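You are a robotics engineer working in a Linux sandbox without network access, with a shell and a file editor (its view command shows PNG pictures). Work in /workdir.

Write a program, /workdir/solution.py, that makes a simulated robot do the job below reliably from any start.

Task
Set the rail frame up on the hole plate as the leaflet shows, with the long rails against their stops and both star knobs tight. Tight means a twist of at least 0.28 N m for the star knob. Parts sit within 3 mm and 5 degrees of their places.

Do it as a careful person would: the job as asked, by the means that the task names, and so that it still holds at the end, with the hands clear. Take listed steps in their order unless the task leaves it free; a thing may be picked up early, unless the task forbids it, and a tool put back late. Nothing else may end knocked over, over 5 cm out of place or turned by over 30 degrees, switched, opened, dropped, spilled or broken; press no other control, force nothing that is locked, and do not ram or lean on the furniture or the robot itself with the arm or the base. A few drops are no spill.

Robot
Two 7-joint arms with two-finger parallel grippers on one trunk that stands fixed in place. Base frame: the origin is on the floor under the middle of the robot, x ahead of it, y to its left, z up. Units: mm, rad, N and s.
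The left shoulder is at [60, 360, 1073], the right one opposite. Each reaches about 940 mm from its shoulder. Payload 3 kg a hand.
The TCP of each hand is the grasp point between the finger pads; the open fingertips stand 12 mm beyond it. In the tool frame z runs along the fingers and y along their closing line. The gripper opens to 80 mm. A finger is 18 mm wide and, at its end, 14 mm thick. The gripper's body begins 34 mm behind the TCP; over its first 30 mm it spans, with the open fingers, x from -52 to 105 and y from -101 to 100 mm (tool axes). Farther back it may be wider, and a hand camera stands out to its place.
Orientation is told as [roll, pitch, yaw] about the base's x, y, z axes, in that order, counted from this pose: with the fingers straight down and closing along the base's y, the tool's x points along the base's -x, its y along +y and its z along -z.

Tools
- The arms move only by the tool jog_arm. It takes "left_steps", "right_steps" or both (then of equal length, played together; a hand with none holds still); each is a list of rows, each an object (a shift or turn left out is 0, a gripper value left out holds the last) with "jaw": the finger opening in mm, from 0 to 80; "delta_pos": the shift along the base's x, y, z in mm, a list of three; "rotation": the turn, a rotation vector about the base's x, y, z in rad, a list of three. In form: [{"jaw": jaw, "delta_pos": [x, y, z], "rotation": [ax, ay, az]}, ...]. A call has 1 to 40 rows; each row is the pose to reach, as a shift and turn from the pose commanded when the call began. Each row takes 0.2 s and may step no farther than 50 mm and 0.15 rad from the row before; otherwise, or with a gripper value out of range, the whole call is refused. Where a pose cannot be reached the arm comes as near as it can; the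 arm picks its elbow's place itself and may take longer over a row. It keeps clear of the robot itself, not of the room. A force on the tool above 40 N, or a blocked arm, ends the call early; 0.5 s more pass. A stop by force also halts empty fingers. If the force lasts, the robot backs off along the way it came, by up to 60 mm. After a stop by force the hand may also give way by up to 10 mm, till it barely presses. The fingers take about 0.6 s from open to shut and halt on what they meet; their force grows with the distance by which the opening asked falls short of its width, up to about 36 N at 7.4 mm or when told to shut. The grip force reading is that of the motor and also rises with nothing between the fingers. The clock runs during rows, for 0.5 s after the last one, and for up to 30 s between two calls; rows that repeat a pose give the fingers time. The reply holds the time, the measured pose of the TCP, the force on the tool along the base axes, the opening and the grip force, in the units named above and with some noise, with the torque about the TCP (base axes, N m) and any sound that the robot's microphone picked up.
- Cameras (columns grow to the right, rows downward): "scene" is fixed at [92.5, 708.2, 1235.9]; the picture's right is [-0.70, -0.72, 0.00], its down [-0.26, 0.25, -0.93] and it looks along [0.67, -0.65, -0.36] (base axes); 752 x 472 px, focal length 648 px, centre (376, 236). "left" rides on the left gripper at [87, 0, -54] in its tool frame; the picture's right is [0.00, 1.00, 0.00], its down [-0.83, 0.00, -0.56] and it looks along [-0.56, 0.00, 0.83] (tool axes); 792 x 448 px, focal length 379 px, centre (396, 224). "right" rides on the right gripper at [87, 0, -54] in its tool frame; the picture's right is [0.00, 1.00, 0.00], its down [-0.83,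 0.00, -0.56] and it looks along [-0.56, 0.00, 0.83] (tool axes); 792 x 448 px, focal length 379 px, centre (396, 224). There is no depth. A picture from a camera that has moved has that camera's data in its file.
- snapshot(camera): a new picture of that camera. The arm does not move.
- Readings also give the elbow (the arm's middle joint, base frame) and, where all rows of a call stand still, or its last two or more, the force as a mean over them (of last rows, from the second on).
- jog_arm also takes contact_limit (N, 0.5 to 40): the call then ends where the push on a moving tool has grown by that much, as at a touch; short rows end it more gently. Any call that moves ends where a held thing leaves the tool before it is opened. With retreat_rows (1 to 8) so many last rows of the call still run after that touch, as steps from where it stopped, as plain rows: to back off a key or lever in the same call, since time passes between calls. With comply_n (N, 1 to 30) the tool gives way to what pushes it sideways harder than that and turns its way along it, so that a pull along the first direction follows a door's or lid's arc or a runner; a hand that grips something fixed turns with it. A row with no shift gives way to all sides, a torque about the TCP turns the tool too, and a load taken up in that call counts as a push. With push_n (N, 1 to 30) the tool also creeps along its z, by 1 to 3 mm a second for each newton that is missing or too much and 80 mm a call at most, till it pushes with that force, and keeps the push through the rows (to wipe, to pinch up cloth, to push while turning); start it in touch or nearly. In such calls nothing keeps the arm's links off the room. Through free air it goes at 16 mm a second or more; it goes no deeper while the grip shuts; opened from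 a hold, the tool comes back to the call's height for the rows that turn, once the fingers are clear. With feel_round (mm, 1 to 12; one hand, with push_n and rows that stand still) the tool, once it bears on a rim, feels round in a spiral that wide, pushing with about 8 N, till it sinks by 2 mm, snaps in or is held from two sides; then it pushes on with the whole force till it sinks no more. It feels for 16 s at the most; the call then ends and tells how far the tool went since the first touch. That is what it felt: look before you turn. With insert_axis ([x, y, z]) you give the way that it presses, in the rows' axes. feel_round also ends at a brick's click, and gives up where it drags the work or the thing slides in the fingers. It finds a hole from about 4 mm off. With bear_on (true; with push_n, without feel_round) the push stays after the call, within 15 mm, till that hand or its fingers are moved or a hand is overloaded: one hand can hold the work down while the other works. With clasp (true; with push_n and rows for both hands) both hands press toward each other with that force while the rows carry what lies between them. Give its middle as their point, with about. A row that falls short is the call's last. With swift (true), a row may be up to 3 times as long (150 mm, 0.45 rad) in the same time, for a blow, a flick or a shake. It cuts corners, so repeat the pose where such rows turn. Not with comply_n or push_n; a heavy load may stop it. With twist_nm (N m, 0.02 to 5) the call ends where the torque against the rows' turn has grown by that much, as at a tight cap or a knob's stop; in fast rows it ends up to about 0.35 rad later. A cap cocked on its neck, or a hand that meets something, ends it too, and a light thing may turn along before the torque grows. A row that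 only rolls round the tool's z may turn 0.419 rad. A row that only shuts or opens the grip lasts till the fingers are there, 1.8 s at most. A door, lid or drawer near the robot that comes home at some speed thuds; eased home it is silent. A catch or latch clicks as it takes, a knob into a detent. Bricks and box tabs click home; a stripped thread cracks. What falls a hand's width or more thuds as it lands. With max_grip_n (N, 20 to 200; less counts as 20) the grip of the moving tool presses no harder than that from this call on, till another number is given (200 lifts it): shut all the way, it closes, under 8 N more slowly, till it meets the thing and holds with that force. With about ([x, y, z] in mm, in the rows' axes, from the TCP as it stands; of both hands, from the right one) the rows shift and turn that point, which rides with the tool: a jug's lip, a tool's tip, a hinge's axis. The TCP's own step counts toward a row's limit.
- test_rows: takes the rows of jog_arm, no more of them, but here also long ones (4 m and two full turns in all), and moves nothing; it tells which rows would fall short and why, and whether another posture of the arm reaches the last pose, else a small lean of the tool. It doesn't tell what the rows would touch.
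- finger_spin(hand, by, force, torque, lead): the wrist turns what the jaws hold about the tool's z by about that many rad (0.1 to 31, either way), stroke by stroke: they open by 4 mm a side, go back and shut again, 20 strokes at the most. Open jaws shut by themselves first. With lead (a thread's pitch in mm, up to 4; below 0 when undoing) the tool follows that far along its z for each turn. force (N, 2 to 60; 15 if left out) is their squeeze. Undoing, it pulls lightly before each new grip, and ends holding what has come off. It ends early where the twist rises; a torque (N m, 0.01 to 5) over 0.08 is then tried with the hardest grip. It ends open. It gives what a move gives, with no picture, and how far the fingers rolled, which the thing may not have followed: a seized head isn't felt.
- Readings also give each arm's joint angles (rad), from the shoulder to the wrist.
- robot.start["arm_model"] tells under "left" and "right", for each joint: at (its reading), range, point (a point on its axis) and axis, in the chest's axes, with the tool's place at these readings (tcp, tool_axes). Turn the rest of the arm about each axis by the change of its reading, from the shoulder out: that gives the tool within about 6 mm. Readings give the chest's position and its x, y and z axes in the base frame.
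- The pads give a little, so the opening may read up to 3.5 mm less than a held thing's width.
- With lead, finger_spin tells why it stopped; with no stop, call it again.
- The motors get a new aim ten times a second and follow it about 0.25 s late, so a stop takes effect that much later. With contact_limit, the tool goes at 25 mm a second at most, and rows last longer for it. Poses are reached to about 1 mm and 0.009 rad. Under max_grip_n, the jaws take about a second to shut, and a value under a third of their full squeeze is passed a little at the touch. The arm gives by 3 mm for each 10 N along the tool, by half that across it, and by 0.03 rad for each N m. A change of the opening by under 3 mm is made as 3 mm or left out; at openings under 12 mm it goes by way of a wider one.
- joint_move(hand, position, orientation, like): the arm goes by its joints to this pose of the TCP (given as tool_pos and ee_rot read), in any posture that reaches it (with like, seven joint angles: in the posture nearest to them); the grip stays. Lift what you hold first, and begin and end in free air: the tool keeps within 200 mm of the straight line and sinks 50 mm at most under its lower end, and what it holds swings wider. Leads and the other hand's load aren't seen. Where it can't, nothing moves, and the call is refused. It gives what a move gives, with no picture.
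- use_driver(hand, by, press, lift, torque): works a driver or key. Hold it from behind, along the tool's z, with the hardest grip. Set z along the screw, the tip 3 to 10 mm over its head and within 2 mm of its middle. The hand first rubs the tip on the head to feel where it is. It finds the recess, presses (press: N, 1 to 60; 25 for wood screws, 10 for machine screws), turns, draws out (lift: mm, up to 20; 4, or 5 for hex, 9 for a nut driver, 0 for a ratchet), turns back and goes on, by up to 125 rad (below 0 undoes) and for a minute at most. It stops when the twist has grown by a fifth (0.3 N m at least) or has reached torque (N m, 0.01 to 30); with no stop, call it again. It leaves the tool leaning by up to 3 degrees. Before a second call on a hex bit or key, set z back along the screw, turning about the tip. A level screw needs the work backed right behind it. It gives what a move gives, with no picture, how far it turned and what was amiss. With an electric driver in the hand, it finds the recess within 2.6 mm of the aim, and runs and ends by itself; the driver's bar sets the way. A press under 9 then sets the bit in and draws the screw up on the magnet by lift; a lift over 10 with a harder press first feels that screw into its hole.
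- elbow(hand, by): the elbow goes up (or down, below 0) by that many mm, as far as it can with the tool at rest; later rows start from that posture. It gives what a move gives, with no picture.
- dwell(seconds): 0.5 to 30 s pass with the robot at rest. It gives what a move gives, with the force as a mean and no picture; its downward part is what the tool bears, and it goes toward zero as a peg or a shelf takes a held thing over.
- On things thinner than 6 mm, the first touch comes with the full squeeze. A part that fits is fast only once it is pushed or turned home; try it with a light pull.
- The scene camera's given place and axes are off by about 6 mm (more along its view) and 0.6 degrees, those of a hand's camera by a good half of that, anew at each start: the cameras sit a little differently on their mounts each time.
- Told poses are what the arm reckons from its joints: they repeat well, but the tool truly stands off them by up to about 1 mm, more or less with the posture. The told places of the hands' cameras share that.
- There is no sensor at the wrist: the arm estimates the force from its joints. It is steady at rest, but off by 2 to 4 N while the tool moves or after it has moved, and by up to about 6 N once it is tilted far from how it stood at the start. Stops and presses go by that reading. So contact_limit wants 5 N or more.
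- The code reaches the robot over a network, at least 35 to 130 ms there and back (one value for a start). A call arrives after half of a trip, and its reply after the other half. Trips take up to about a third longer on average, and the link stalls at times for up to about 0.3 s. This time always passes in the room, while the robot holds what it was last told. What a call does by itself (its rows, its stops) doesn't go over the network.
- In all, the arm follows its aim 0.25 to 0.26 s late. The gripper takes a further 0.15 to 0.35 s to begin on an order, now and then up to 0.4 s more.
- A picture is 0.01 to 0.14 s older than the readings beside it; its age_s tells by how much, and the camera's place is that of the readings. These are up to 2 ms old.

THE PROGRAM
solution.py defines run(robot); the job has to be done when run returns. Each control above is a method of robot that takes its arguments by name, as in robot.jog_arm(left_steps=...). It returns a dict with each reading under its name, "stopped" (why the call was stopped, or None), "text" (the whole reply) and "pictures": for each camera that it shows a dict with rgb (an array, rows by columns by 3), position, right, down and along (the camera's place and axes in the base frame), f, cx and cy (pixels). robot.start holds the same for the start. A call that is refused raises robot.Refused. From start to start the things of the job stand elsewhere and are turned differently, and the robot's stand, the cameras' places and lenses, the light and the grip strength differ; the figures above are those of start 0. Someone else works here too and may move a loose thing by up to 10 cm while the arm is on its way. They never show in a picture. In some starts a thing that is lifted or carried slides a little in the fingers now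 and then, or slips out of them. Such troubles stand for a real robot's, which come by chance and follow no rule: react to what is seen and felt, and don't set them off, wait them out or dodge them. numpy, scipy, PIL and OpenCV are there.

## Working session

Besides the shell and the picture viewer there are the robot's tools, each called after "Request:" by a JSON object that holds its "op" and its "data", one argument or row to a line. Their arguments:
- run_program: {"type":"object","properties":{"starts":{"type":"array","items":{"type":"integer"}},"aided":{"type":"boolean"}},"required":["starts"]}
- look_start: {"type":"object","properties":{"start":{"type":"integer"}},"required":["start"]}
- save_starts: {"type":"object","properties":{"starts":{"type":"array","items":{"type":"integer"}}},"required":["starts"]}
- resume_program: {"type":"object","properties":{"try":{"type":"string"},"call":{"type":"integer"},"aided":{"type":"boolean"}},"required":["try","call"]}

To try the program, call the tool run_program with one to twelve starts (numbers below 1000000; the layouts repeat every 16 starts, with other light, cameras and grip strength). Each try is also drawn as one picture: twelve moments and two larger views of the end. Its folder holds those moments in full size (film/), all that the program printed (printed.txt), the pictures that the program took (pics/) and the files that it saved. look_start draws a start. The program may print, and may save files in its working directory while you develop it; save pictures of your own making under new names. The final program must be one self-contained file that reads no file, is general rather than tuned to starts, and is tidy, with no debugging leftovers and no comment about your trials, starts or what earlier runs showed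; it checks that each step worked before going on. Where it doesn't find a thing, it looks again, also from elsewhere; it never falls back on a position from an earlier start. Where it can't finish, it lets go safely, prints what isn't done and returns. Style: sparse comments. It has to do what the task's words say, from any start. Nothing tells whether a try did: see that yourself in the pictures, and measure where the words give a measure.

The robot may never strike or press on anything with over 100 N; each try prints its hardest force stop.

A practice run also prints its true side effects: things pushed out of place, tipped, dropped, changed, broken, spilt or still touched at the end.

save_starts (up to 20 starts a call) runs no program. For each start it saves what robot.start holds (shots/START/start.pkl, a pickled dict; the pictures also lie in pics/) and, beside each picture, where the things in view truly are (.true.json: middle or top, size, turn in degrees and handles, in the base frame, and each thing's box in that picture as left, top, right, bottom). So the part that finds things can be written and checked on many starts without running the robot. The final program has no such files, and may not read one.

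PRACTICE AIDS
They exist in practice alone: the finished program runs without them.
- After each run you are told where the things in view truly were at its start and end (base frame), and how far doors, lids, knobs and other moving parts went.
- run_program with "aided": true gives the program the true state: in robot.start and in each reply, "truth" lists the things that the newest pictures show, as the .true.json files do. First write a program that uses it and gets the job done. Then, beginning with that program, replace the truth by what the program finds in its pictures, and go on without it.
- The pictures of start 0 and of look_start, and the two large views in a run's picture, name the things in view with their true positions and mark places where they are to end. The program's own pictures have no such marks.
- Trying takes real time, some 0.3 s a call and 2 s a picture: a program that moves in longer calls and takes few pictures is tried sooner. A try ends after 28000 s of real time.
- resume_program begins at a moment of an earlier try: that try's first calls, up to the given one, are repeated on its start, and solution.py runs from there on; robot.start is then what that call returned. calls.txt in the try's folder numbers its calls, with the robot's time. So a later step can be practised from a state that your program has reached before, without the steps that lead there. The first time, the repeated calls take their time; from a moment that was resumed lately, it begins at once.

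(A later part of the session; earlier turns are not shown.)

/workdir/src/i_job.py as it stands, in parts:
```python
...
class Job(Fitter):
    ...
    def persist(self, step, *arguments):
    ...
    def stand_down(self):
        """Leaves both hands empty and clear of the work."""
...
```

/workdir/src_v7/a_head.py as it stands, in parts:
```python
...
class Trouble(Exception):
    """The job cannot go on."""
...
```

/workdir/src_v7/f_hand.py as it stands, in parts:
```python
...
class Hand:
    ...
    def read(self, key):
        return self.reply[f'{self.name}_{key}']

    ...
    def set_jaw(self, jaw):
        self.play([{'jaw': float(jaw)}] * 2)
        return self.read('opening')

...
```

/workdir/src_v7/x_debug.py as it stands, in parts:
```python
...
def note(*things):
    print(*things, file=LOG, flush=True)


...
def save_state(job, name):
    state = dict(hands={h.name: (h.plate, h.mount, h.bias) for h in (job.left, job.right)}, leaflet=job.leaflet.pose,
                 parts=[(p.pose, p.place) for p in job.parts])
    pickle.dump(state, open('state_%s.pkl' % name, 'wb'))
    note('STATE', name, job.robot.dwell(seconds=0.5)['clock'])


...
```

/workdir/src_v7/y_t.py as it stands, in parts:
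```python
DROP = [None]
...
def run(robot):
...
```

Request:
{"op": "run_program", "data": {
  "starts": [344,345,346,347,348,349,350,351,352,353,354,355]
}}

```text
start 344: the program ran to its end; ended at 1268 s after 503 calls; force stops 0; side effects: none; picture: runs/038_start344/film.png
truly, at the start (base frame, mm): stop pin middle [659.0, 309.0, 775.0], turned -90.0 degrees; stop pin middle [659.0, 259.0, 775.0], turned -90.0 degrees; stop pin middle [709.0, 308.0, 775.0], turned -90.0 degrees; stop pin middle [709.0, 258.0, 775.0], turned -90.0 degrees; stop pin middle [759.0, 308.0, 775.0], turned -90.0 degrees; stop pin middle [759.0, 258.0, 775.0], turned -90.0 degrees; earth post middle [809.0, 258.0, 778.0], turned -90.0 degrees; long frame rail middle [584.0, 198.0, 755.0], turned -93.0 degrees; short frame rail middle [698.0, -276.0, 755.0], turned 3.0 degrees; clamp bar middle [878.0, -386.0, 756.0], turned 24.0 degrees; thrust washer middle [755.0, -440.0, 754.0], turned -66.0 degrees; long frame rail middle [583.0, -200.0, 755.0], turned -92.0 degrees; short frame rail middle [839.0, -292.0, 755.0], turned -11.0 degrees; clamp bar middle [900.0, -436.0, 756.0], turned 24.0 degrees; thrust washer middle [777.0, -490.0, 754.0], turned -66.0 degrees; star knob middle [706.0, 394.0, 757.0], turned -115.0 degrees
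truly, at the end (base frame, mm): stop pin middle [880.0, 105.0, 777.0], turned -90.0 degrees; stop pin middle [680.0, -145.0, 777.0], turned -121.0 degrees; stop pin middle [680.0, 105.0, 777.0], turned -86.0 degrees; stop pin middle [830.0, 155.0, 777.0], turned -101.0 degrees; stop pin middle [880.0, -145.0, 777.0], turned -124.0 degrees; stop pin middle [731.0, 155.0, 777.0], turned -102.0 degrees; earth post middle [780.0, -195.0, 780.0], turned -140.0 degrees; long frame rail middle [712.0, -20.0, 783.0], turned -90.0 degrees; short frame rail middle [780.0, 55.0, 783.0], turned 0.0 degrees; clamp bar middle [780.0, 55.0, 804.0], turned 0.0 degrees; long frame rail middle [848.0, -19.0, 783.0], turned 90.0 degrees; short frame rail middle [780.0, -95.0, 783.0], turned 0.0 degrees; clamp bar middle [781.0, -95.0, 804.0], turned 0.0 degrees; thrust washer middle [780.0, -95.0, 814.0], turned -37.0 degrees; star knob middle [780.0, 55.0, 835.0], turned -172.0 degrees; star knob middle [780.0, -95.0, 835.0], turned -171.0 degrees
Setback: the earth post slipped out of the fingers.
Setback: the clamp bar slipped out of the fingers.
Setback: the star knob has slid in the fingers.
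The rail frame is set up, and both star knobs are tight.

start 345: the program ran to its end; ended at 1271 s after 478 calls; force stops 0; side effects: none; picture: runs/038_start345/film.png
truly, at the start (base frame, mm): stop pin middle [658.0, 269.0, 775.0], turned -86.0 degrees; stop pin middle [661.0, 219.0, 775.0], turned -86.0 degrees; stop pin middle [708.0, 272.0, 775.0], turned -86.0 degrees; stop pin middle [711.0, 222.0, 775.0], turned -86.0 degrees; stop pin middle [758.0, 275.0, 775.0], turned -86.0 degrees; stop pin middle [761.0, 225.0, 775.0], turned -86.0 degrees; earth post middle [811.0, 228.0, 778.0], turned -86.0 degrees; long frame rail middle [580.0, 167.0, 755.0], turned -95.0 degrees; short frame rail middle [722.0, -289.0, 755.0], turned 0.0 degrees; clamp bar middle [846.0, -400.0, 756.0], turned 4.0 degrees; thrust washer middle [712.0, -411.0, 754.0], turned -86.0 degrees; long frame rail middle [594.0, -186.0, 755.0], turned -83.0 degrees; short frame rail middle [855.0, -276.0, 755.0], turned -20.0 degrees; clamp bar middle [851.0, -455.0, 756.0], turned 4.0 degrees; thrust washer middle [716.0, -465.0, 754.0], turned -86.0 degrees; star knob middle [708.0, 406.0, 757.0], turned -114.0 degrees
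truly, at the end (base frame, mm): stop pin middle [880.0, 105.0, 777.0], turned -143.0 degrees; stop pin middle [680.0, -145.0, 777.0], turned -104.0 degrees; stop pin middle [680.0, 105.0, 777.0], turned -143.0 degrees; stop pin middle [830.0, 155.0, 777.0], turned -86.0 degrees; stop pin middle [730.0, 155.0, 777.0], turned -135.0 degrees; stop pin middle [880.0, -145.0, 777.0], turned -124.0 degrees; earth post middle [780.0, -195.0, 780.0], turned -136.0 degrees; long frame rail middle [712.0, -20.0, 783.0], turned -90.0 degrees; short frame rail middle [780.0, 55.0, 783.0], turned 0.0 degrees; clamp bar middle [780.0, 55.0, 804.0], turned 0.0 degrees; thrust washer middle [780.0, 55.0, 814.0], turned -47.0 degrees; long frame rail middle [848.0, -19.0, 783.0], turned 90.0 degrees; short frame rail middle [780.0, -96.0, 783.0], turned 0.0 degrees; clamp bar middle [780.0, -96.0, 804.0], turned 0.0 degrees; thrust washer middle [780.0, -96.0, 814.0], turned -65.0 degrees; star knob middle [780.0, 55.0, 835.0], turned -177.0 degrees
The rail frame is set up, and both star knobs are tight.

start 346: the program ran to its end; ended at 1320 s after 489 calls; force stops 0; side effects: none; picture: runs/038_start346/film.png
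truly, at the start (base frame, mm): stop pin middle [737.0, 317.0, 775.0], turned -109.0 degrees; stop pin middle [721.0, 270.0, 775.0], turned -109.0 degrees; stop pin middle [785.0, 301.0, 775.0], turned -109.0 degrees; stop pin middle [768.0, 253.0, 775.0], turned -109.0 degrees; stop pin middle [832.0, 284.0, 775.0], turned -109.0 degrees; stop pin middle [816.0, 237.0, 775.0], turned -109.0 degrees; earth post middle [863.0, 221.0, 778.0], turned -109.0 degrees; long frame rail middle [577.0, 203.0, 755.0], turned -89.0 degrees; short frame rail middle [700.0, -276.0, 755.0], turned -6.0 degrees; clamp bar middle [822.0, -394.0, 756.0], turned -11.0 degrees; thrust washer middle [689.0, -368.0, 754.0], turned -101.0 degrees; long frame rail middle [594.0, -209.0, 755.0], turned -96.0 degrees; short frame rail middle [821.0, -277.0, 755.0], turned 5.0 degrees; clamp bar middle [811.0, -448.0, 756.0], turned -11.0 degrees; thrust washer middle [679.0, -422.0, 754.0], turned -101.0 degrees; star knob middle [729.0, 436.0, 757.0], turned -60.0 degrees
truly, at the end (base frame, mm): stop pin middle [680.0, -145.0, 777.0], turned -138.0 degrees; stop pin middle [880.0, 105.0, 777.0], turned -139.0 degrees; stop pin middle [830.0, 155.0, 777.0], turned -120.0 degrees; stop pin middle [680.0, 105.0, 777.0], turned -138.0 degrees; stop pin middle [880.0, -145.0, 777.0], turned -146.0 degrees; stop pin middle [730.0, 155.0, 777.0], turned -130.0 degrees; earth post middle [780.0, -195.0, 780.0], turned -158.0 degrees; long frame rail middle [712.0, -19.0, 783.0], turned -90.0 degrees; short frame rail middle [779.0, 55.0, 783.0], turned -1.0 degrees; clamp bar middle [781.0, -95.0, 804.0], turned 0.0 degrees; thrust washer middle [780.0, -95.0, 814.0], turned -80.0 degrees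; long frame rail middle [848.0, -19.0, 783.0], turned 90.0 degrees; short frame rail middle [780.0, -94.0, 783.0], turned 0.0 degrees; clamp bar middle [780.0, 55.0, 804.0], turned 0.0 degrees; thrust washer middle [780.0, 55.0, 814.0], turned -71.0 degrees; star knob middle [780.0, 55.0, 835.0], turned -141.0 degrees
The rail frame is set up, and both star knobs are tight.

start 347: the program ran to its end; ended at 1213 s after 458 calls; force stops 0; side effects: none; picture: runs/038_start347/film.png
truly, at the start (base frame, mm): stop pin middle [702.0, 308.0, 775.0], turned -97.0 degrees; stop pin middle [695.0, 258.0, 775.0], turned -97.0 degrees; stop pin middle [751.0, 302.0, 775.0], turned -97.0 degrees; stop pin middle [745.0, 252.0, 775.0], turned -97.0 degrees; stop pin middle [801.0, 295.0, 775.0], turned -97.0 degrees; stop pin middle [795.0, 246.0, 775.0], turned -97.0 degrees; earth post middle [844.0, 240.0, 778.0], turned -97.0 degrees; long frame rail middle [603.0, 230.0, 755.0], turned -86.0 degrees; short frame rail middle [706.0, -288.0, 755.0], turned 3.0 degrees; clamp bar middle [847.0, -411.0, 756.0], turned -10.0 degrees; thrust washer middle [714.0, -387.0, 754.0], turned -100.0 degrees; long frame rail middle [592.0, -192.0, 755.0], turned -82.0 degrees; short frame rail middle [906.0, -267.0, 755.0], turned 5.0 degrees; clamp bar middle [837.0, -466.0, 756.0], turned -10.0 degrees; thrust washer middle [704.0, -441.0, 754.0], turned -100.0 degrees; star knob middle [701.0, 424.0, 757.0], turned -80.0 degrees
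truly, at the end (base frame, mm): stop pin middle [680.0, -145.0, 777.0], turned -124.0 degrees; stop pin middle [880.0, 105.0, 777.0], turned -136.0 degrees; stop pin middle [830.0, 155.0, 777.0], turned -105.0 degrees; stop pin middle [680.0, 105.0, 777.0], turned -134.0 degrees; stop pin middle [880.0, -145.0, 777.0], turned -145.0 degrees; stop pin middle [730.0, 155.0, 777.0], turned -126.0 degrees; earth post middle [780.0, -195.0, 780.0], turned -145.0 degrees; long frame rail middle [712.0, -19.0, 783.0], turned -90.0 degrees; short frame rail middle [780.0, 55.0, 783.0], turned 0.0 degrees; clamp bar middle [780.0, -95.0, 804.0], turned 0.0 degrees; thrust washer middle [780.0, -95.0, 814.0], turned -79.0 degrees; long frame rail middle [848.0, -19.0, 783.0], turned -90.0 degrees; short frame rail middle [780.0, -95.0, 783.0], turned 0.0 degrees; clamp bar middle [780.0, 55.0, 804.0], turned 0.0 degrees; thrust washer middle [780.0, 55.0, 814.0], turned -80.0 degrees; star knob middle [780.0, 55.0, 835.0], turned -153.0 degrees
The rail frame is set up, and both star knobs are tight.

start 348: the program ran to its end; ended at 1228 s after 459 calls; force stops 0; side effects: none; picture: runs/038_start348/film.png
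truly, at the start (base frame, mm): stop pin middle [693.0, 285.0, 775.0], turned -77.0 degrees; stop pin middle [705.0, 236.0, 775.0], turned -77.0 degrees; stop pin middle [742.0, 296.0, 775.0], turned -77.0 degrees; stop pin middle [754.0, 248.0, 775.0], turned -77.0 degrees; stop pin middle [791.0, 308.0, 775.0], turned -77.0 degrees; stop pin middle [802.0, 259.0, 775.0], turned -77.0 degrees; earth post middle [851.0, 270.0, 778.0], turned -77.0 degrees; long frame rail middle [627.0, 182.0, 755.0], turned -88.0 degrees; short frame rail middle [675.0, -283.0, 755.0], turned -5.0 degrees; clamp bar middle [813.0, -392.0, 756.0], turned 1.0 degrees; thrust washer middle [678.0, -393.0, 754.0], turned -89.0 degrees; long frame rail middle [577.0, -198.0, 755.0], turned -91.0 degrees; short frame rail middle [792.0, -274.0, 755.0], turned 16.0 degrees; clamp bar middle [813.0, -447.0, 756.0], turned 1.0 degrees; thrust washer middle [678.0, -448.0, 754.0], turned -89.0 degrees; star knob middle [687.0, 395.0, 757.0], turned -76.0 degrees
truly, at the end (base frame, mm): stop pin middle [880.0, 105.0, 777.0], turned -145.0 degrees; stop pin middle [680.0, -145.0, 777.0], turned -124.0 degrees; stop pin middle [680.0, 105.0, 777.0], turned -80.0 degrees; stop pin middle [830.0, 155.0, 777.0], turned -85.0 degrees; stop pin middle [730.0, 155.0, 777.0], turned -78.0 degrees; stop pin middle [880.0, -145.0, 777.0], turned -124.0 degrees; earth post middle [780.0, -195.0, 780.0], turned -125.0 degrees; long frame rail middle [712.0, -19.0, 783.0], turned -90.0 degrees; short frame rail middle [780.0, 55.0, 783.0], turned 0.0 degrees; clamp bar middle [779.0, 55.0, 804.0], turned 0.0 degrees; thrust washer middle [780.0, 55.0, 814.0], turned -78.0 degrees; long frame rail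 middle [848.0, -19.0, 783.0], turned 90.0 degrees; short frame rail middle [780.0, -96.0, 783.0], turned 2.0 degrees; clamp bar middle [780.0, -95.0, 804.0], turned 0.0 degrees; thrust washer middle [780.0, -95.0, 814.0], turned -68.0 degrees; star knob middle [780.0, 55.0, 835.0], turned -164.0 degrees
The rail frame is set up, and both star knobs are tight.

start 349: the program ran to its end; ended at 1328 s after 471 calls; force stops 0; side effects: none; picture: runs/038_start349/film.png
truly, at the start (base frame, mm): stop pin middle [687.0, 294.0, 775.0], turned -89.0 degrees; stop pin middle [688.0, 244.0, 775.0], turned -89.0 degrees; stop pin middle [737.0, 295.0, 775.0], turned -89.0 degrees; stop pin middle [738.0, 245.0, 775.0], turned -89.0 degrees; stop pin middle [787.0, 297.0, 775.0], turned -89.0 degrees; stop pin middle [788.0, 247.0, 775.0], turned -89.0 degrees; earth post middle [838.0, 248.0, 778.0], turned -89.0 degrees; long frame rail middle [595.0, 167.0, 755.0], turned -85.0 degrees; short frame rail middle [701.0, -263.0, 755.0], turned -3.0 degrees; clamp bar middle [836.0, -425.0, 756.0], turned -26.0 degrees; thrust washer middle [714.0, -366.0, 754.0], turned -116.0 degrees; long frame rail middle [599.0, -202.0, 755.0], turned -91.0 degrees; short frame rail middle [850.0, -282.0, 755.0], turned 15.0 degrees; clamp bar middle [812.0, -475.0, 756.0], turned -26.0 degrees; thrust washer middle [690.0, -416.0, 754.0], turned -116.0 degrees; star knob middle [647.0, 423.0, 757.0], turned -72.0 degrees
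truly, at the end (base frame, mm): stop pin middle [880.0, 105.0, 777.0], turned -146.0 degrees; stop pin middle [680.0, -145.0, 777.0], turned -109.0 degrees; stop pin middle [680.0, 105.0, 777.0], turned -146.0 degrees; stop pin middle [830.0, 155.0, 777.0], turned -100.0 degrees; stop pin middle [730.0, 155.0, 777.0], turned -79.0 degrees; stop pin middle [880.0, -145.0, 777.0], turned -138.0 degrees; earth post middle [780.0, -195.0, 780.0], turned -137.0 degrees; long frame rail middle [712.0, -19.0, 783.0], turned -90.0 degrees; short frame rail middle [780.0, 54.0, 783.0], turned 180.0 degrees; clamp bar middle [781.0, -95.0, 804.0], turned 0.0 degrees; thrust washer middle [780.0, -95.0, 814.0], turned -93.0 degrees; long frame rail middle [848.0, -19.0, 783.0], turned 90.0 degrees; short frame rail middle [780.0, -96.0, 783.0], turned 0.0 degrees; clamp bar middle [781.0, 55.0, 804.0], turned 0.0 degrees; thrust washer middle [780.0, 55.0, 814.0], turned -87.0 degrees; star knob middle [780.0, 55.0, 835.0], turned 179.0 degrees
The rail frame is set up, and both star knobs are tight.

start 350: the program ran to its end; ended at 1280 s after 478 calls; force stops 0; side effects: none; picture: runs/038_start350/film.png
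truly, at the start (base frame, mm): stop pin middle [688.0, 309.0, 775.0], turned -85.0 degrees; stop pin middle [693.0, 259.0, 775.0], turned -85.0 degrees; stop pin middle [738.0, 314.0, 775.0], turned -85.0 degrees; stop pin middle [743.0, 264.0, 775.0], turned -85.0 degrees; stop pin middle [788.0, 319.0, 775.0], turned -85.0 degrees; stop pin middle [793.0, 269.0, 775.0], turned -85.0 degrees; earth post middle [842.0, 274.0, 778.0], turned -85.0 degrees; long frame rail middle [582.0, 190.0, 755.0], turned -86.0 degrees; short frame rail middle [696.0, -296.0, 755.0], turned 1.0 degrees; clamp bar middle [843.0, -404.0, 756.0], turned -19.0 degrees; thrust washer middle [715.0, -361.0, 754.0], turned -109.0 degrees; long frame rail middle [591.0, -242.0, 755.0], turned -97.0 degrees; short frame rail middle [860.0, -262.0, 755.0], turned -26.0 degrees; clamp bar middle [826.0, -457.0, 756.0], turned -19.0 degrees; thrust washer middle [698.0, -413.0, 754.0], turned -109.0 degrees; star knob middle [707.0, 430.0, 757.0], turned -97.0 degrees
truly, at the end (base frame, mm): stop pin middle [880.0, 105.0, 777.0], turned -142.0 degrees; stop pin middle [680.0, -145.0, 777.0], turned -115.0 degrees; stop pin middle [680.0, 105.0, 777.0], turned -142.0 degrees; stop pin middle [830.0, 155.0, 777.0], turned -95.0 degrees; stop pin middle [730.0, 155.0, 777.0], turned -128.0 degrees; stop pin middle [880.0, -145.0, 777.0], turned -124.0 degrees; earth post middle [780.0, -195.0, 780.0], turned -133.0 degrees; long frame rail middle [712.0, -20.0, 783.0], turned -90.0 degrees; short frame rail middle [781.0, 54.0, 783.0], turned 0.0 degrees; clamp bar middle [780.0, -95.0, 804.0], turned 0.0 degrees; thrust washer middle [780.0, -95.0, 814.0], turned -98.0 degrees; long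 frame rail middle [848.0, -19.0, 783.0], turned 90.0 degrees; short frame rail middle [780.0, -95.0, 783.0], turned 0.0 degrees; clamp bar middle [780.0, 55.0, 804.0], turned 0.0 degrees; thrust washer middle [780.0, 54.0, 814.0], turned -79.0 degrees; star knob middle [780.0, 55.0, 835.0], turned 179.0 degrees
The rail frame is set up, and both star knobs are tight.

start 351: the program ran to its end; ended at 1218 s after 441 calls; force stops 0; side effects: none; picture: runs/038_start351/film.png
truly, at the start (base frame, mm): stop pin middle [746.0, 322.0, 775.0], turned -104.0 degrees; stop pin middle [734.0, 274.0, 775.0], turned -104.0 degrees; stop pin middle [795.0, 310.0, 775.0], turned -104.0 degrees; stop pin middle [782.0, 261.0, 775.0], turned -104.0 degrees; stop pin middle [843.0, 297.0, 775.0], turned -104.0 degrees; stop pin middle [831.0, 249.0, 775.0], turned -104.0 degrees; earth post middle [879.0, 236.0, 778.0], turned -104.0 degrees; long frame rail middle [571.0, 136.0, 755.0], turned -91.0 degrees; short frame rail middle [707.0, -288.0, 755.0], turned 6.0 degrees; clamp bar middle [834.0, -393.0, 756.0], turned 20.0 degrees; thrust washer middle [707.0, -439.0, 754.0], turned -70.0 degrees; long frame rail middle [596.0, -217.0, 755.0], turned -83.0 degrees; short frame rail middle [828.0, -285.0, 755.0], turned 20.0 degrees; clamp bar middle [853.0, -445.0, 756.0], turned 20.0 degrees; thrust washer middle [726.0, -491.0, 754.0], turned -70.0 degrees; star knob middle [744.0, 421.0, 757.0], turned -102.0 degrees
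truly, at the end (base frame, mm): stop pin middle [680.0, -145.0, 777.0], turned -135.0 degrees; stop pin middle [880.0, 105.0, 777.0], turned -144.0 degrees; stop pin middle [830.0, 155.0, 777.0], turned -114.0 degrees; stop pin middle [680.0, 105.0, 777.0], turned -142.0 degrees; stop pin middle [880.0, -145.0, 777.0], turned -146.0 degrees; stop pin middle [730.0, 155.0, 777.0], turned -135.0 degrees; long frame rail middle [712.0, -20.0, 783.0], turned 90.0 degrees; short frame rail middle [780.0, 54.0, 783.0], turned 0.0 degrees; clamp bar middle [780.0, 55.0, 804.0], turned 0.0 degrees; thrust washer middle [780.0, 55.0, 814.0], turned -40.0 degrees; long frame rail middle [848.0, -20.0, 783.0], turned 90.0 degrees; short frame rail middle [780.0, -95.0, 783.0], turned 0.0 degrees; clamp bar middle [780.0, -96.0, 804.0], turned 0.0 degrees; thrust washer middle [780.0, -96.0, 814.0], turned -41.0 degrees; star knob middle [780.0, 55.0, 835.0], turned -177.0 degrees; star knob middle [780.0, -95.0, 835.0], turned -152.0 degrees
The rail frame is set up, and both star knobs are tight.

start 352: the program ran to its end; ended at 1270 s after 460 calls; force stops 0; side effects: none; picture: runs/038_start352/film.png
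truly, at the start (base frame, mm): stop pin middle [709.0, 314.0, 775.0], turned -92.0 degrees; stop pin middle [708.0, 264.0, 775.0], turned -92.0 degrees; stop pin middle [759.0, 312.0, 775.0], turned -92.0 degrees; stop pin middle [758.0, 262.0, 775.0], turned -92.0 degrees; stop pin middle [809.0, 310.0, 775.0], turned -92.0 degrees; stop pin middle [808.0, 260.0, 775.0], turned -92.0 degrees; earth post middle [858.0, 259.0, 778.0], turned -92.0 degrees; long frame rail middle [575.0, 163.0, 755.0], turned -91.0 degrees; short frame rail middle [697.0, -326.0, 755.0], turned 2.0 degrees; clamp bar middle [806.0, -411.0, 756.0], turned -7.0 degrees; thrust washer middle [672.0, -394.0, 754.0], turned -97.0 degrees; long frame rail middle [594.0, -245.0, 755.0], turned -86.0 degrees; short frame rail middle [830.0, -296.0, 755.0], turned 20.0 degrees; clamp bar middle [799.0, -466.0, 756.0], turned -7.0 degrees; thrust washer middle [665.0, -449.0, 754.0], turned -97.0 degrees; star knob middle [743.0, 386.0, 757.0], turned -96.0 degrees
truly, at the end (base frame, mm): stop pin middle [679.0, -146.0, 777.0], turned -124.0 degrees; stop pin middle [880.0, 104.0, 777.0], turned -113.0 degrees; stop pin middle [830.0, 155.0, 777.0], turned -101.0 degrees; stop pin middle [680.0, 105.0, 777.0], turned -111.0 degrees; stop pin middle [880.0, -145.0, 777.0], turned -126.0 degrees; stop pin middle [730.0, 155.0, 777.0], turned -102.0 degrees; long frame rail middle [712.0, -19.0, 783.0], turned -90.0 degrees; short frame rail middle [780.0, 55.0, 783.0], turned 0.0 degrees; clamp bar middle [780.0, -96.0, 804.0], turned 0.0 degrees; thrust washer middle [780.0, -96.0, 814.0], turned -77.0 degrees; long frame rail middle [848.0, -19.0, 783.0], turned 90.0 degrees; short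 frame rail middle [779.0, -95.0, 783.0], turned 0.0 degrees; clamp bar middle [780.0, 55.0, 804.0], turned 0.0 degrees; star knob middle [780.0, 55.0, 835.0], turned 174.0 degrees; star knob middle [780.0, -95.0, 835.0], turned -161.0 degrees; bar rest middle [763.0, -434.0, 748.0], turned -97.0 degrees
The rail frame is set up, and both star knobs are tight.

start 353: the program ran to its end; ended at 1373 s after 500 calls; force stops 0; side effects: none; picture: runs/038_start353/film.png
truly, at the start (base frame, mm): stop pin middle [726.0, 282.0, 775.0], turned -84.0 degrees; stop pin middle [732.0, 233.0, 775.0], turned -84.0 degrees; stop pin middle [776.0, 288.0, 775.0], turned -84.0 degrees; stop pin middle [781.0, 238.0, 775.0], turned -84.0 degrees; stop pin middle [826.0, 293.0, 775.0], turned -84.0 degrees; stop pin middle [831.0, 243.0, 775.0], turned -84.0 degrees; earth post middle [881.0, 249.0, 778.0], turned -84.0 degrees; long frame rail middle [622.0, 153.0, 755.0], turned -89.0 degrees; short frame rail middle [676.0, -299.0, 755.0], turned -2.0 degrees; clamp bar middle [810.0, -372.0, 756.0], turned 3.0 degrees; thrust washer middle [675.0, -379.0, 754.0], turned -87.0 degrees; long frame rail middle [584.0, -207.0, 755.0], turned -93.0 degrees; short frame rail middle [853.0, -250.0, 755.0], turned -13.0 degrees; clamp bar middle [813.0, -427.0, 756.0], turned 3.0 degrees; thrust washer middle [678.0, -434.0, 754.0], turned -87.0 degrees; star knob middle [611.0, 371.0, 757.0], turned -54.0 degrees
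truly, at the end (base frame, mm): stop pin middle [880.0, 105.0, 777.0], turned -93.0 degrees; stop pin middle [679.0, -145.0, 777.0], turned -101.0 degrees; stop pin middle [680.0, 105.0, 777.0], turned -93.0 degrees; stop pin middle [830.0, 155.0, 777.0], turned -93.0 degrees; stop pin middle [730.0, 155.0, 777.0], turned -124.0 degrees; stop pin middle [880.0, -145.0, 777.0], turned -124.0 degrees; earth post middle [780.0, -195.0, 780.0], turned -133.0 degrees; long frame rail middle [712.0, -19.0, 783.0], turned -90.0 degrees; short frame rail middle [781.0, 54.0, 783.0], turned 1.0 degrees; clamp bar middle [781.0, 55.0, 804.0], turned 0.0 degrees; long frame rail middle [848.0, -20.0, 783.0], turned 90.0 degrees; short frame rail middle [780.0, -95.0, 783.0], turned 0.0 degrees; clamp bar middle [780.0, -95.0, 804.0], turned 0.0 degrees; thrust washer middle [779.0, -95.0, 814.0], turned -66.0 degrees; star knob middle [780.0, 55.0, 835.0], turned -136.0 degrees; star knob middle [780.0, -95.0, 835.0], turned 172.0 degrees
The rail frame is set up, and both star knobs are tight.

start 354: the program ran to its end; ended at 1267 s after 473 calls; force stops 0; side effects: none; picture: runs/038_start354/film.png
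truly, at the start (base frame, mm): stop pin middle [710.0, 299.0, 775.0], turned -80.0 degrees; stop pin middle [718.0, 249.0, 775.0], turned -80.0 degrees; stop pin middle [759.0, 307.0, 775.0], turned -80.0 degrees; stop pin middle [767.0, 258.0, 775.0], turned -80.0 degrees; stop pin middle [808.0, 315.0, 775.0], turned -80.0 degrees; stop pin middle [817.0, 266.0, 775.0], turned -80.0 degrees; earth post middle [866.0, 274.0, 778.0], turned -80.0 degrees; long frame rail middle [592.0, 179.0, 755.0], turned -94.0 degrees; short frame rail middle [700.0, -264.0, 755.0], turned 8.0 degrees; clamp bar middle [863.0, -393.0, 756.0], turned 2.0 degrees; thrust washer middle [728.0, -398.0, 754.0], turned -88.0 degrees; long frame rail middle [610.0, -197.0, 755.0], turned -89.0 degrees; short frame rail middle [820.0, -331.0, 755.0], turned 1.0 degrees; clamp bar middle [865.0, -448.0, 756.0], turned 2.0 degrees; thrust washer middle [730.0, -453.0, 754.0], turned -88.0 degrees; star knob middle [743.0, 390.0, 757.0], turned -88.0 degrees
truly, at the end (base frame, mm): stop pin middle [880.0, 105.0, 777.0], turned -92.0 degrees; stop pin middle [680.0, -145.0, 777.0], turned -107.0 degrees; stop pin middle [680.0, 105.0, 777.0], turned -90.0 degrees; stop pin middle [830.0, 155.0, 777.0], turned -89.0 degrees; stop pin middle [730.0, 155.0, 777.0], turned -81.0 degrees; stop pin middle [880.0, -145.0, 777.0], turned -124.0 degrees; earth post middle [780.0, -195.0, 780.0], turned -128.0 degrees; long frame rail middle [712.0, -20.0, 783.0], turned -90.0 degrees; short frame rail middle [780.0, 55.0, 783.0], turned 0.0 degrees; clamp bar middle [780.0, 55.0, 804.0], turned 0.0 degrees; thrust washer middle [780.0, 54.0, 814.0], turned -77.0 degrees; long frame rail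 middle [848.0, -20.0, 783.0], turned 90.0 degrees; short frame rail middle [780.0, -95.0, 783.0], turned -1.0 degrees; clamp bar middle [780.0, -95.0, 804.0], turned 0.0 degrees; thrust washer middle [780.0, -95.0, 814.0], turned -67.0 degrees; star knob middle [780.0, 55.0, 835.0], turned -165.0 degrees
Setback: the short rail slipped out of the fingers.
The rail frame is set up, and both star knobs are tight.

start 355: the program ran to its end; ended at 1257 s after 473 calls; force stops 0; side effects: none; picture: runs/038_start355/film.png
truly, at the start (base frame, mm): stop pin middle [717.0, 270.0, 775.0], turned -74.0 degrees; stop pin middle [731.0, 222.0, 775.0], turned -74.0 degrees; stop pin middle [765.0, 284.0, 775.0], turned -74.0 degrees; stop pin middle [779.0, 236.0, 775.0], turned -74.0 degrees; stop pin middle [813.0, 298.0, 775.0], turned -74.0 degrees; stop pin middle [827.0, 249.0, 775.0], turned -74.0 degrees; earth post middle [875.0, 263.0, 778.0], turned -74.0 degrees; long frame rail middle [586.0, 196.0, 755.0], turned -93.0 degrees; short frame rail middle [687.0, -298.0, 755.0], turned -19.0 degrees; clamp bar middle [846.0, -401.0, 756.0], turned 4.0 degrees; thrust washer middle [712.0, -411.0, 754.0], turned -86.0 degrees; long frame rail middle [592.0, -220.0, 755.0], turned -91.0 degrees; short frame rail middle [827.0, -315.0, 755.0], turned -9.0 degrees; clamp bar middle [850.0, -456.0, 756.0], turned 4.0 degrees; thrust washer middle [715.0, -465.0, 754.0], turned -86.0 degrees; star knob middle [705.0, 394.0, 757.0], turned -100.0 degrees
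truly, at the end (base frame, mm): stop pin middle [880.0, 105.0, 777.0], turned -65.0 degrees; stop pin middle [680.0, -145.0, 777.0], turned -97.0 degrees; stop pin middle [680.0, 105.0, 777.0], turned -65.0 degrees; stop pin middle [830.0, 155.0, 777.0], turned -83.0 degrees; stop pin middle [730.0, 155.0, 777.0], turned -56.0 degrees; stop pin middle [880.0, -145.0, 777.0], turned -124.0 degrees; earth post middle [780.0, -195.0, 780.0], turned -122.0 degrees; long frame rail middle [712.0, -19.0, 783.0], turned -90.0 degrees; short frame rail middle [780.0, 55.0, 783.0], turned 0.0 degrees; clamp bar middle [780.0, 55.0, 804.0], turned 0.0 degrees; thrust washer middle [780.0, 55.0, 814.0], turned -48.0 degrees; long frame rail middle [848.0, -19.0, 783.0], turned 90.0 degrees; short frame rail middle [780.0, -95.0, 783.0], turned 0.0 degrees; clamp bar middle [780.0, -95.0, 804.0], turned 0.0 degrees; thrust washer middle [780.0, -95.0, 814.0], turned -66.0 degrees; star knob middle [780.0, 55.0, 835.0], turned 175.0 degrees
The rail frame is set up, and both star knobs are tight.
```

```bash
cd /workdir && cmp solution.py final_v7.py && cmp solution.py runs/038_start344/solution.py; ls runs/038_start352 runs/038_start352/film; for s in 344 351 352 354; do tail -12 runs/038_start$s/calls.txt | tr '\n' ';'; echo; ls runs/038_start$s/pics | tail -6 | tr '\n' ' '; echo; done
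```

```text
runs/038_start352:
calls.txt
film
film.png
pics
printed.txt
solution.py

runs/038_start352/film:
00_0s.png
01_40s.png
02_107s.png
03_148s.png
04_204s.png
05_284s.png
06_362s.png
07_502s.png
08_696s.png
09_945s.png
10_1144s.png
11_1270s.png
492 1226.2 s jog_arm;493 1227.8 s jog_arm;494 1228.7 s jog_arm;495 1233.9 s jog_arm;496 1233.9 s snapshot;497 1243.4 s jog_arm;498 1245.7 s jog_arm;499 1254.3 s jog_arm;500 1256.6 s jog_arm;501 1256.7 s snapshot;502 1265.5 s jog_arm;503 1267.9 s jog_arm;
545_right.json 545_right.png 551_right.json 551_right.png 556_left.json 556_left.png 
430 1175.9 s jog_arm;431 1177.5 s jog_arm;432 1178.5 s jog_arm;433 1183.3 s jog_arm;434 1183.4 s snapshot;435 1192.9 s jog_arm;436 1195.3 s jog_arm;437 1204.0 s jog_arm;438 1206.4 s jog_arm;439 1206.5 s snapshot;440 1215.3 s jog_arm;441 1217.7 s jog_arm;
480_right.json 480_right.png 486_right.json 486_right.png 491_left.json 491_left.png 
449 1227.3 s jog_arm;450 1229.0 s jog_arm;451 1230.0 s jog_arm;452 1235.0 s jog_arm;453 1235.2 s snapshot;454 1244.7 s jog_arm;455 1247.2 s jog_arm;456 1255.8 s jog_arm;457 1258.2 s jog_arm;458 1258.3 s snapshot;459 1267.2 s jog_arm;460 1269.6 s jog_arm;
501_right.json 501_right.png 507_right.json 507_right.png 512_left.json 512_left.png 
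462 1225.9 s jog_arm;463 1227.5 s jog_arm;464 1228.4 s jog_arm;465 1233.4 s jog_arm;466 1233.4 s snapshot;467 1242.9 s jog_arm;468 1245.2 s jog_arm;469 1253.8 s jog_arm;470 1256.2 s jog_arm;471 1256.2 s snapshot;472 1264.9 s jog_arm;473 1267.3 s jog_arm;
513_right.json 513_right.png 519_right.json 519_right.png 524_left.json 524_left.png 
```

View /workdir/runs/038_start352/film.png

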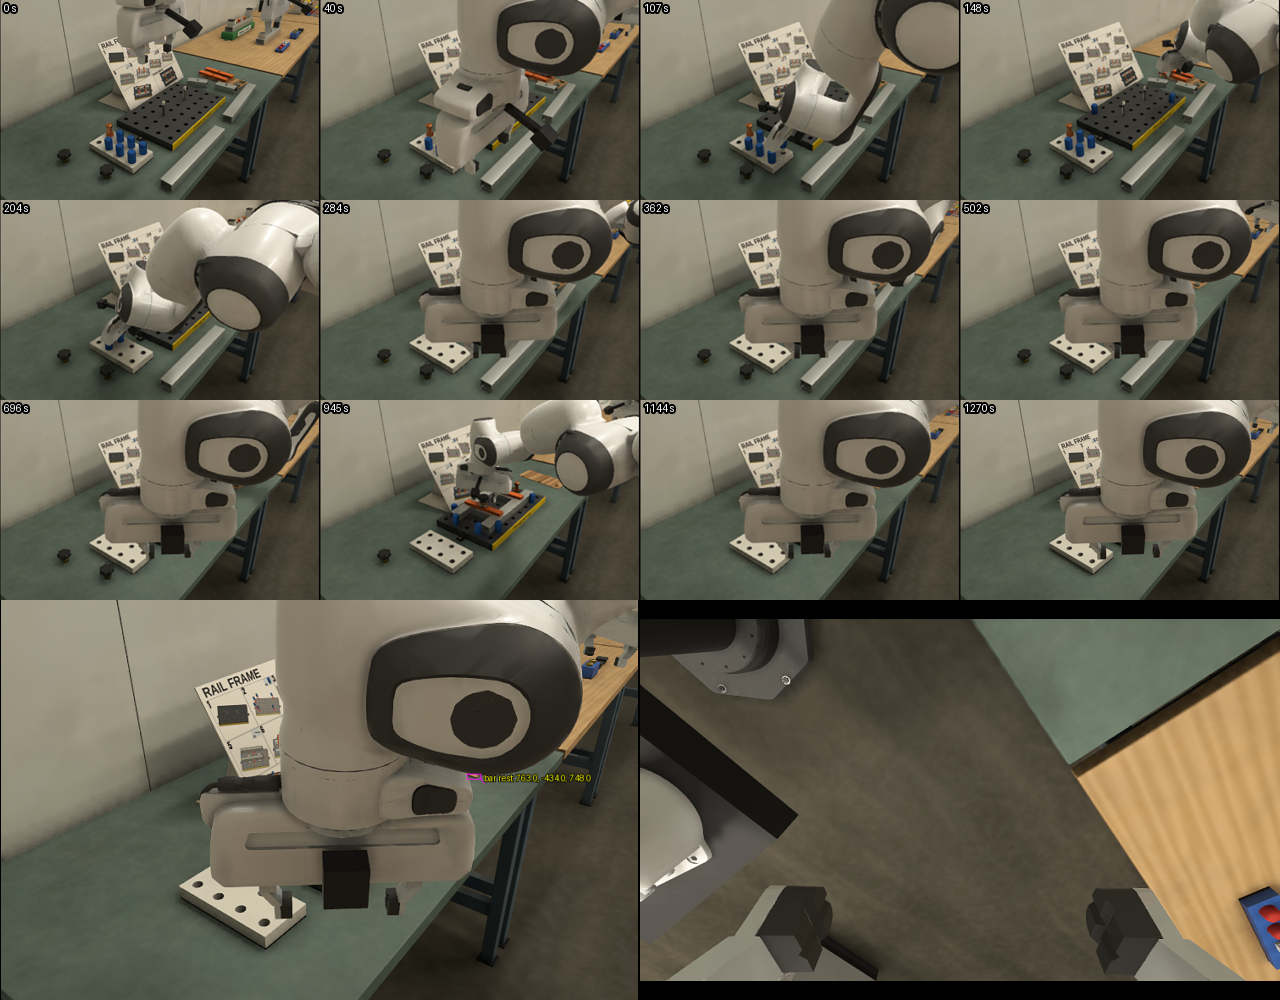

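```bash
cd /workdir && cat > endsheet.py <<'E'
import sys, glob
from PIL import Image, ImageDraw
runs = sorted(glob.glob(f'runs/{sys.argv[1]}_start*'))
M = Image.new('RGB', (3 * 600, (len(runs) + 2) // 3 * 340))
for k, r in enumerate(runs):
    f = sorted(glob.glob(r + '/pics/*_right.png'), key=lambda p: int(p.split('/')[-1].split('_')[0]))[-1]
    im = Image.open(f).convert('RGB').resize((600, 340)); ImageDraw.Draw(im).text((5, 5), r[5:], fill=(255, 255, 0))
    M.paste(im, (k % 3 * 600, k // 3 * 340))
M.save('/tmp/end.png')
E
python endsheet.py 038
```

```text
(no output)
```

View /tmp/end.png

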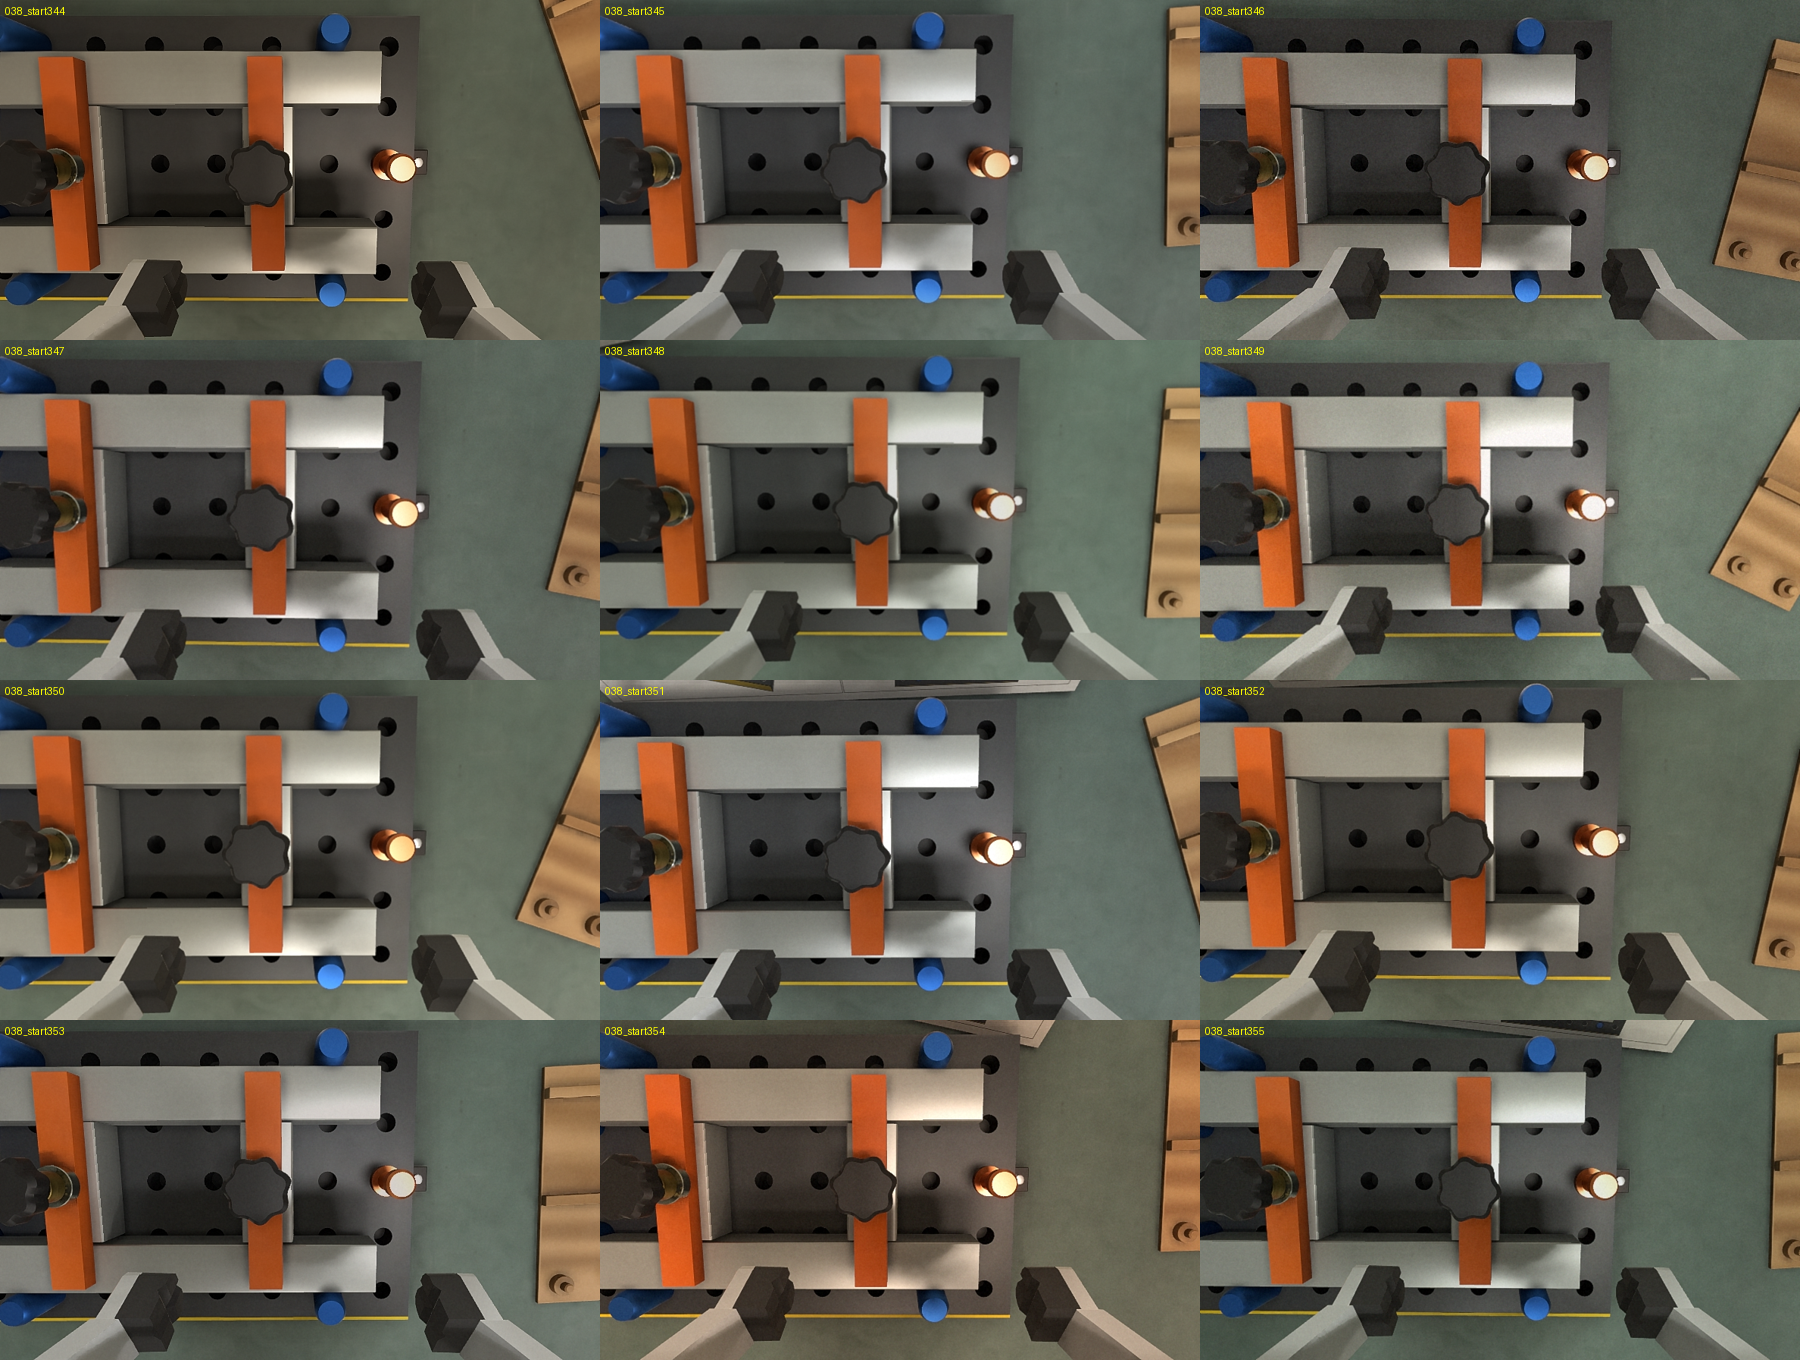

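```bash
cd /workdir && for r in runs/023_start33[2-7]; do echo $r $(grep "twist \[" $r/log.txt | sed 's/.*\[//; s/\]//' | awk -F, '{printf "%s ", $3}'); done; grep -h "finger_spin\| fin " runs/023_start332/log.txt | cut -c1-200 | tail -4; grep -h -A1 " fin " runs/023_start332/log.txt | tail -1 | cut -c1-500; cat src/y_t.py
```

```text
runs/023_start332 0.63 0.62 0.57 0.46
runs/023_start333 0.65 0.54 0.79
runs/023_start334 0.81 0.9 0.6 0.33
runs/023_start335 0.65 0.7 0.29 0.67
runs/023_start336 0.73 1.06 0.76 1.09
runs/023_start337 0.68 0.91
  961.3 l fin 0 {'by': 14, 'force': 20, 'torque': 0.5, 'lead': 1.5} [-0.46 74.36 79.34] F [-0.8, -0.8, 0.8] jaw 61.5 0.2 the twist at the wrist rose to the torque asked for 
  1094.5 r fin 0 {'by': 14, 'force': 20, 'torque': 0.5, 'lead': 1.5} [ -0.33 -74.77  85.44] F [-0.6, 0.7, -1.1] jaw 61.5 0.1  
  1154.9 r fin 0 {'by': 14, 'force': 20, 'torque': 0.5, 'lead': 1.5} [ -0.19 -75.16  81.15] F [0.6, 1.2, -0.5] jaw 61.5 0.0  
  1210.5 r fin 0 {'by': 14, 'force': 20, 'torque': 0.5, 'lead': 1.5} [ -0.43 -75.    79.05] F [-0.4, 0.0, 0.1] jaw 61.7 0.0 the twist at the wrist rose to the torque asked for 
     TEXT fingers rolled: 10.193 | strokes: 6 | stopped: the twist at the wrist rose to the torque asked for


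DROP = [None]
_carry = Fitter.carry
def carry(self, hand, T):
    if DROP[0] is None:
        return _carry(self, hand, T)
    share, DROP[0] = DROP[0], None
    def move(*poses, **options):
        del hand.move
        hand.move(*poses[:max(1, int(share * len(poses)))])
        part, hand.part = hand.part, None
        note('DROP', part.shape.name, hand.tool[:3, 3])
        hand.set_jaw(hand.width + 8)
        hand.robot.dwell(seconds=2)
        part.lose(hand.tool)
        for t in hand.robot.snapshot(camera='scene').get('truth') or []:
            if t['name'].split()[-1] == part.shape.name.split()[-1] and (t['tilt'] or t['name'][:4] not in 'stop'):
                note('   TRUTH', t['name'], np.array(t['centre']) - [780, -20, 768], t['yaw'], 'tilt', t['tilt'])
        raise Setback('DROP ' + part.shape.name)
    hand.move = move
    return _carry(self, hand, T)
Fitter.carry = carry


def run(robot):
    job = Job(robot)
    rng = np.random.default_rng(int(robot.start['pictures']['scene']['rgb'].sum()))
    steps = job.steps()
    pins = rng.choice([1, 2, 3, 4, 5, 6], 1)
    chosen = ['stop pin %d' % n for n in pins] + ['earth post', rng.choice(['left', 'right']) + ' short rail', rng.choice(['left', 'right']) + ' washer', rng.choice(['left', 'right']) + ' clamp bar', rng.choice(['left', 'right']) + ' star knob']
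    if rng.random() < 0.3: chosen.append(rng.choice(['far', 'near']) + ' long rail')
    for name, *step in steps:
        share = (rng.random() * (0.3 if rng.random() < 0.4 else 0.9)) if name in chosen else None
        DROP[0] = share
        note('STEP', name, round(max(job.right.reply['clock'], job.left.reply['clock'])))
        try:
            job.persist(*step)
        except Trouble as e:
            print(name, 'FAILED', e)
            note('FAILED', e)
            job.parts = [p for p in job.parts if p.lost is None]
            job.stand_down()
        except Exception as e:
            import traceback
            print(name, 'EXC', repr(e)); note('EXC', traceback.format_exc())
        save_state(job, '%02d' % [s[0] for s in steps].index(name))
    job.stand_down()
```

```bash
cd /workdir && python - <<'E'
s=open('src/y_t.py').read()
i=s.index('def run(robot):')
s=s[:i]+'''def run(robot):
    job = Job(robot)
    rng = np.random.default_rng(int(robot.start['pictures']['scene']['rgb'].sum()))
    steps = job.steps()[:-1]
    side = lambda: rng.choice(['left', 'right'])
    chosen = [side() + ' short rail', rng.choice(['far', 'near']) + ' long rail', side() + ' clamp bar', side() + ' washer', side() + ' star knob']
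    chosen.append(rng.choice(['stop pin %d' % rng.integers(1, 7), 'earth post']))
    count, examine = [0], job.examine
    def limited(*a):
        count[0] += 1
        if count[0] > 22: raise Trouble('test cut short')
        return examine(*a)
    job.examine = limited
    job.spin = lambda hand: hand.set_jaw(62)
    for n, (name, *step) in enumerate(steps):
        share = (rng.random() * (0.3 if rng.random() < 0.4 else 0.9)) if name in chosen else None
        DROP[0], count[0] = share, 0
        note('STEP', name, round(max(job.right.reply['clock'], job.left.reply['clock'])))
        if 'knob' in name:
            if name not in chosen: continue
            step[0] = job.start_knob
        try:
            job.persist(*step)
        except Trouble as e:
            print(name, 'FAILED', e)
            note('FAILED', e)
            break
        except Exception as e:
            import traceback
            print(name, 'EXC', repr(e)); note('EXC', traceback.format_exc())
            break
        save_state(job, '%02d' % n)
    else:
        print('all done')
    job.stand_down()
'''
open('src/y_u.py','w').write(s)
E
./build.sh y_u.py
```

```text
(no output)
```

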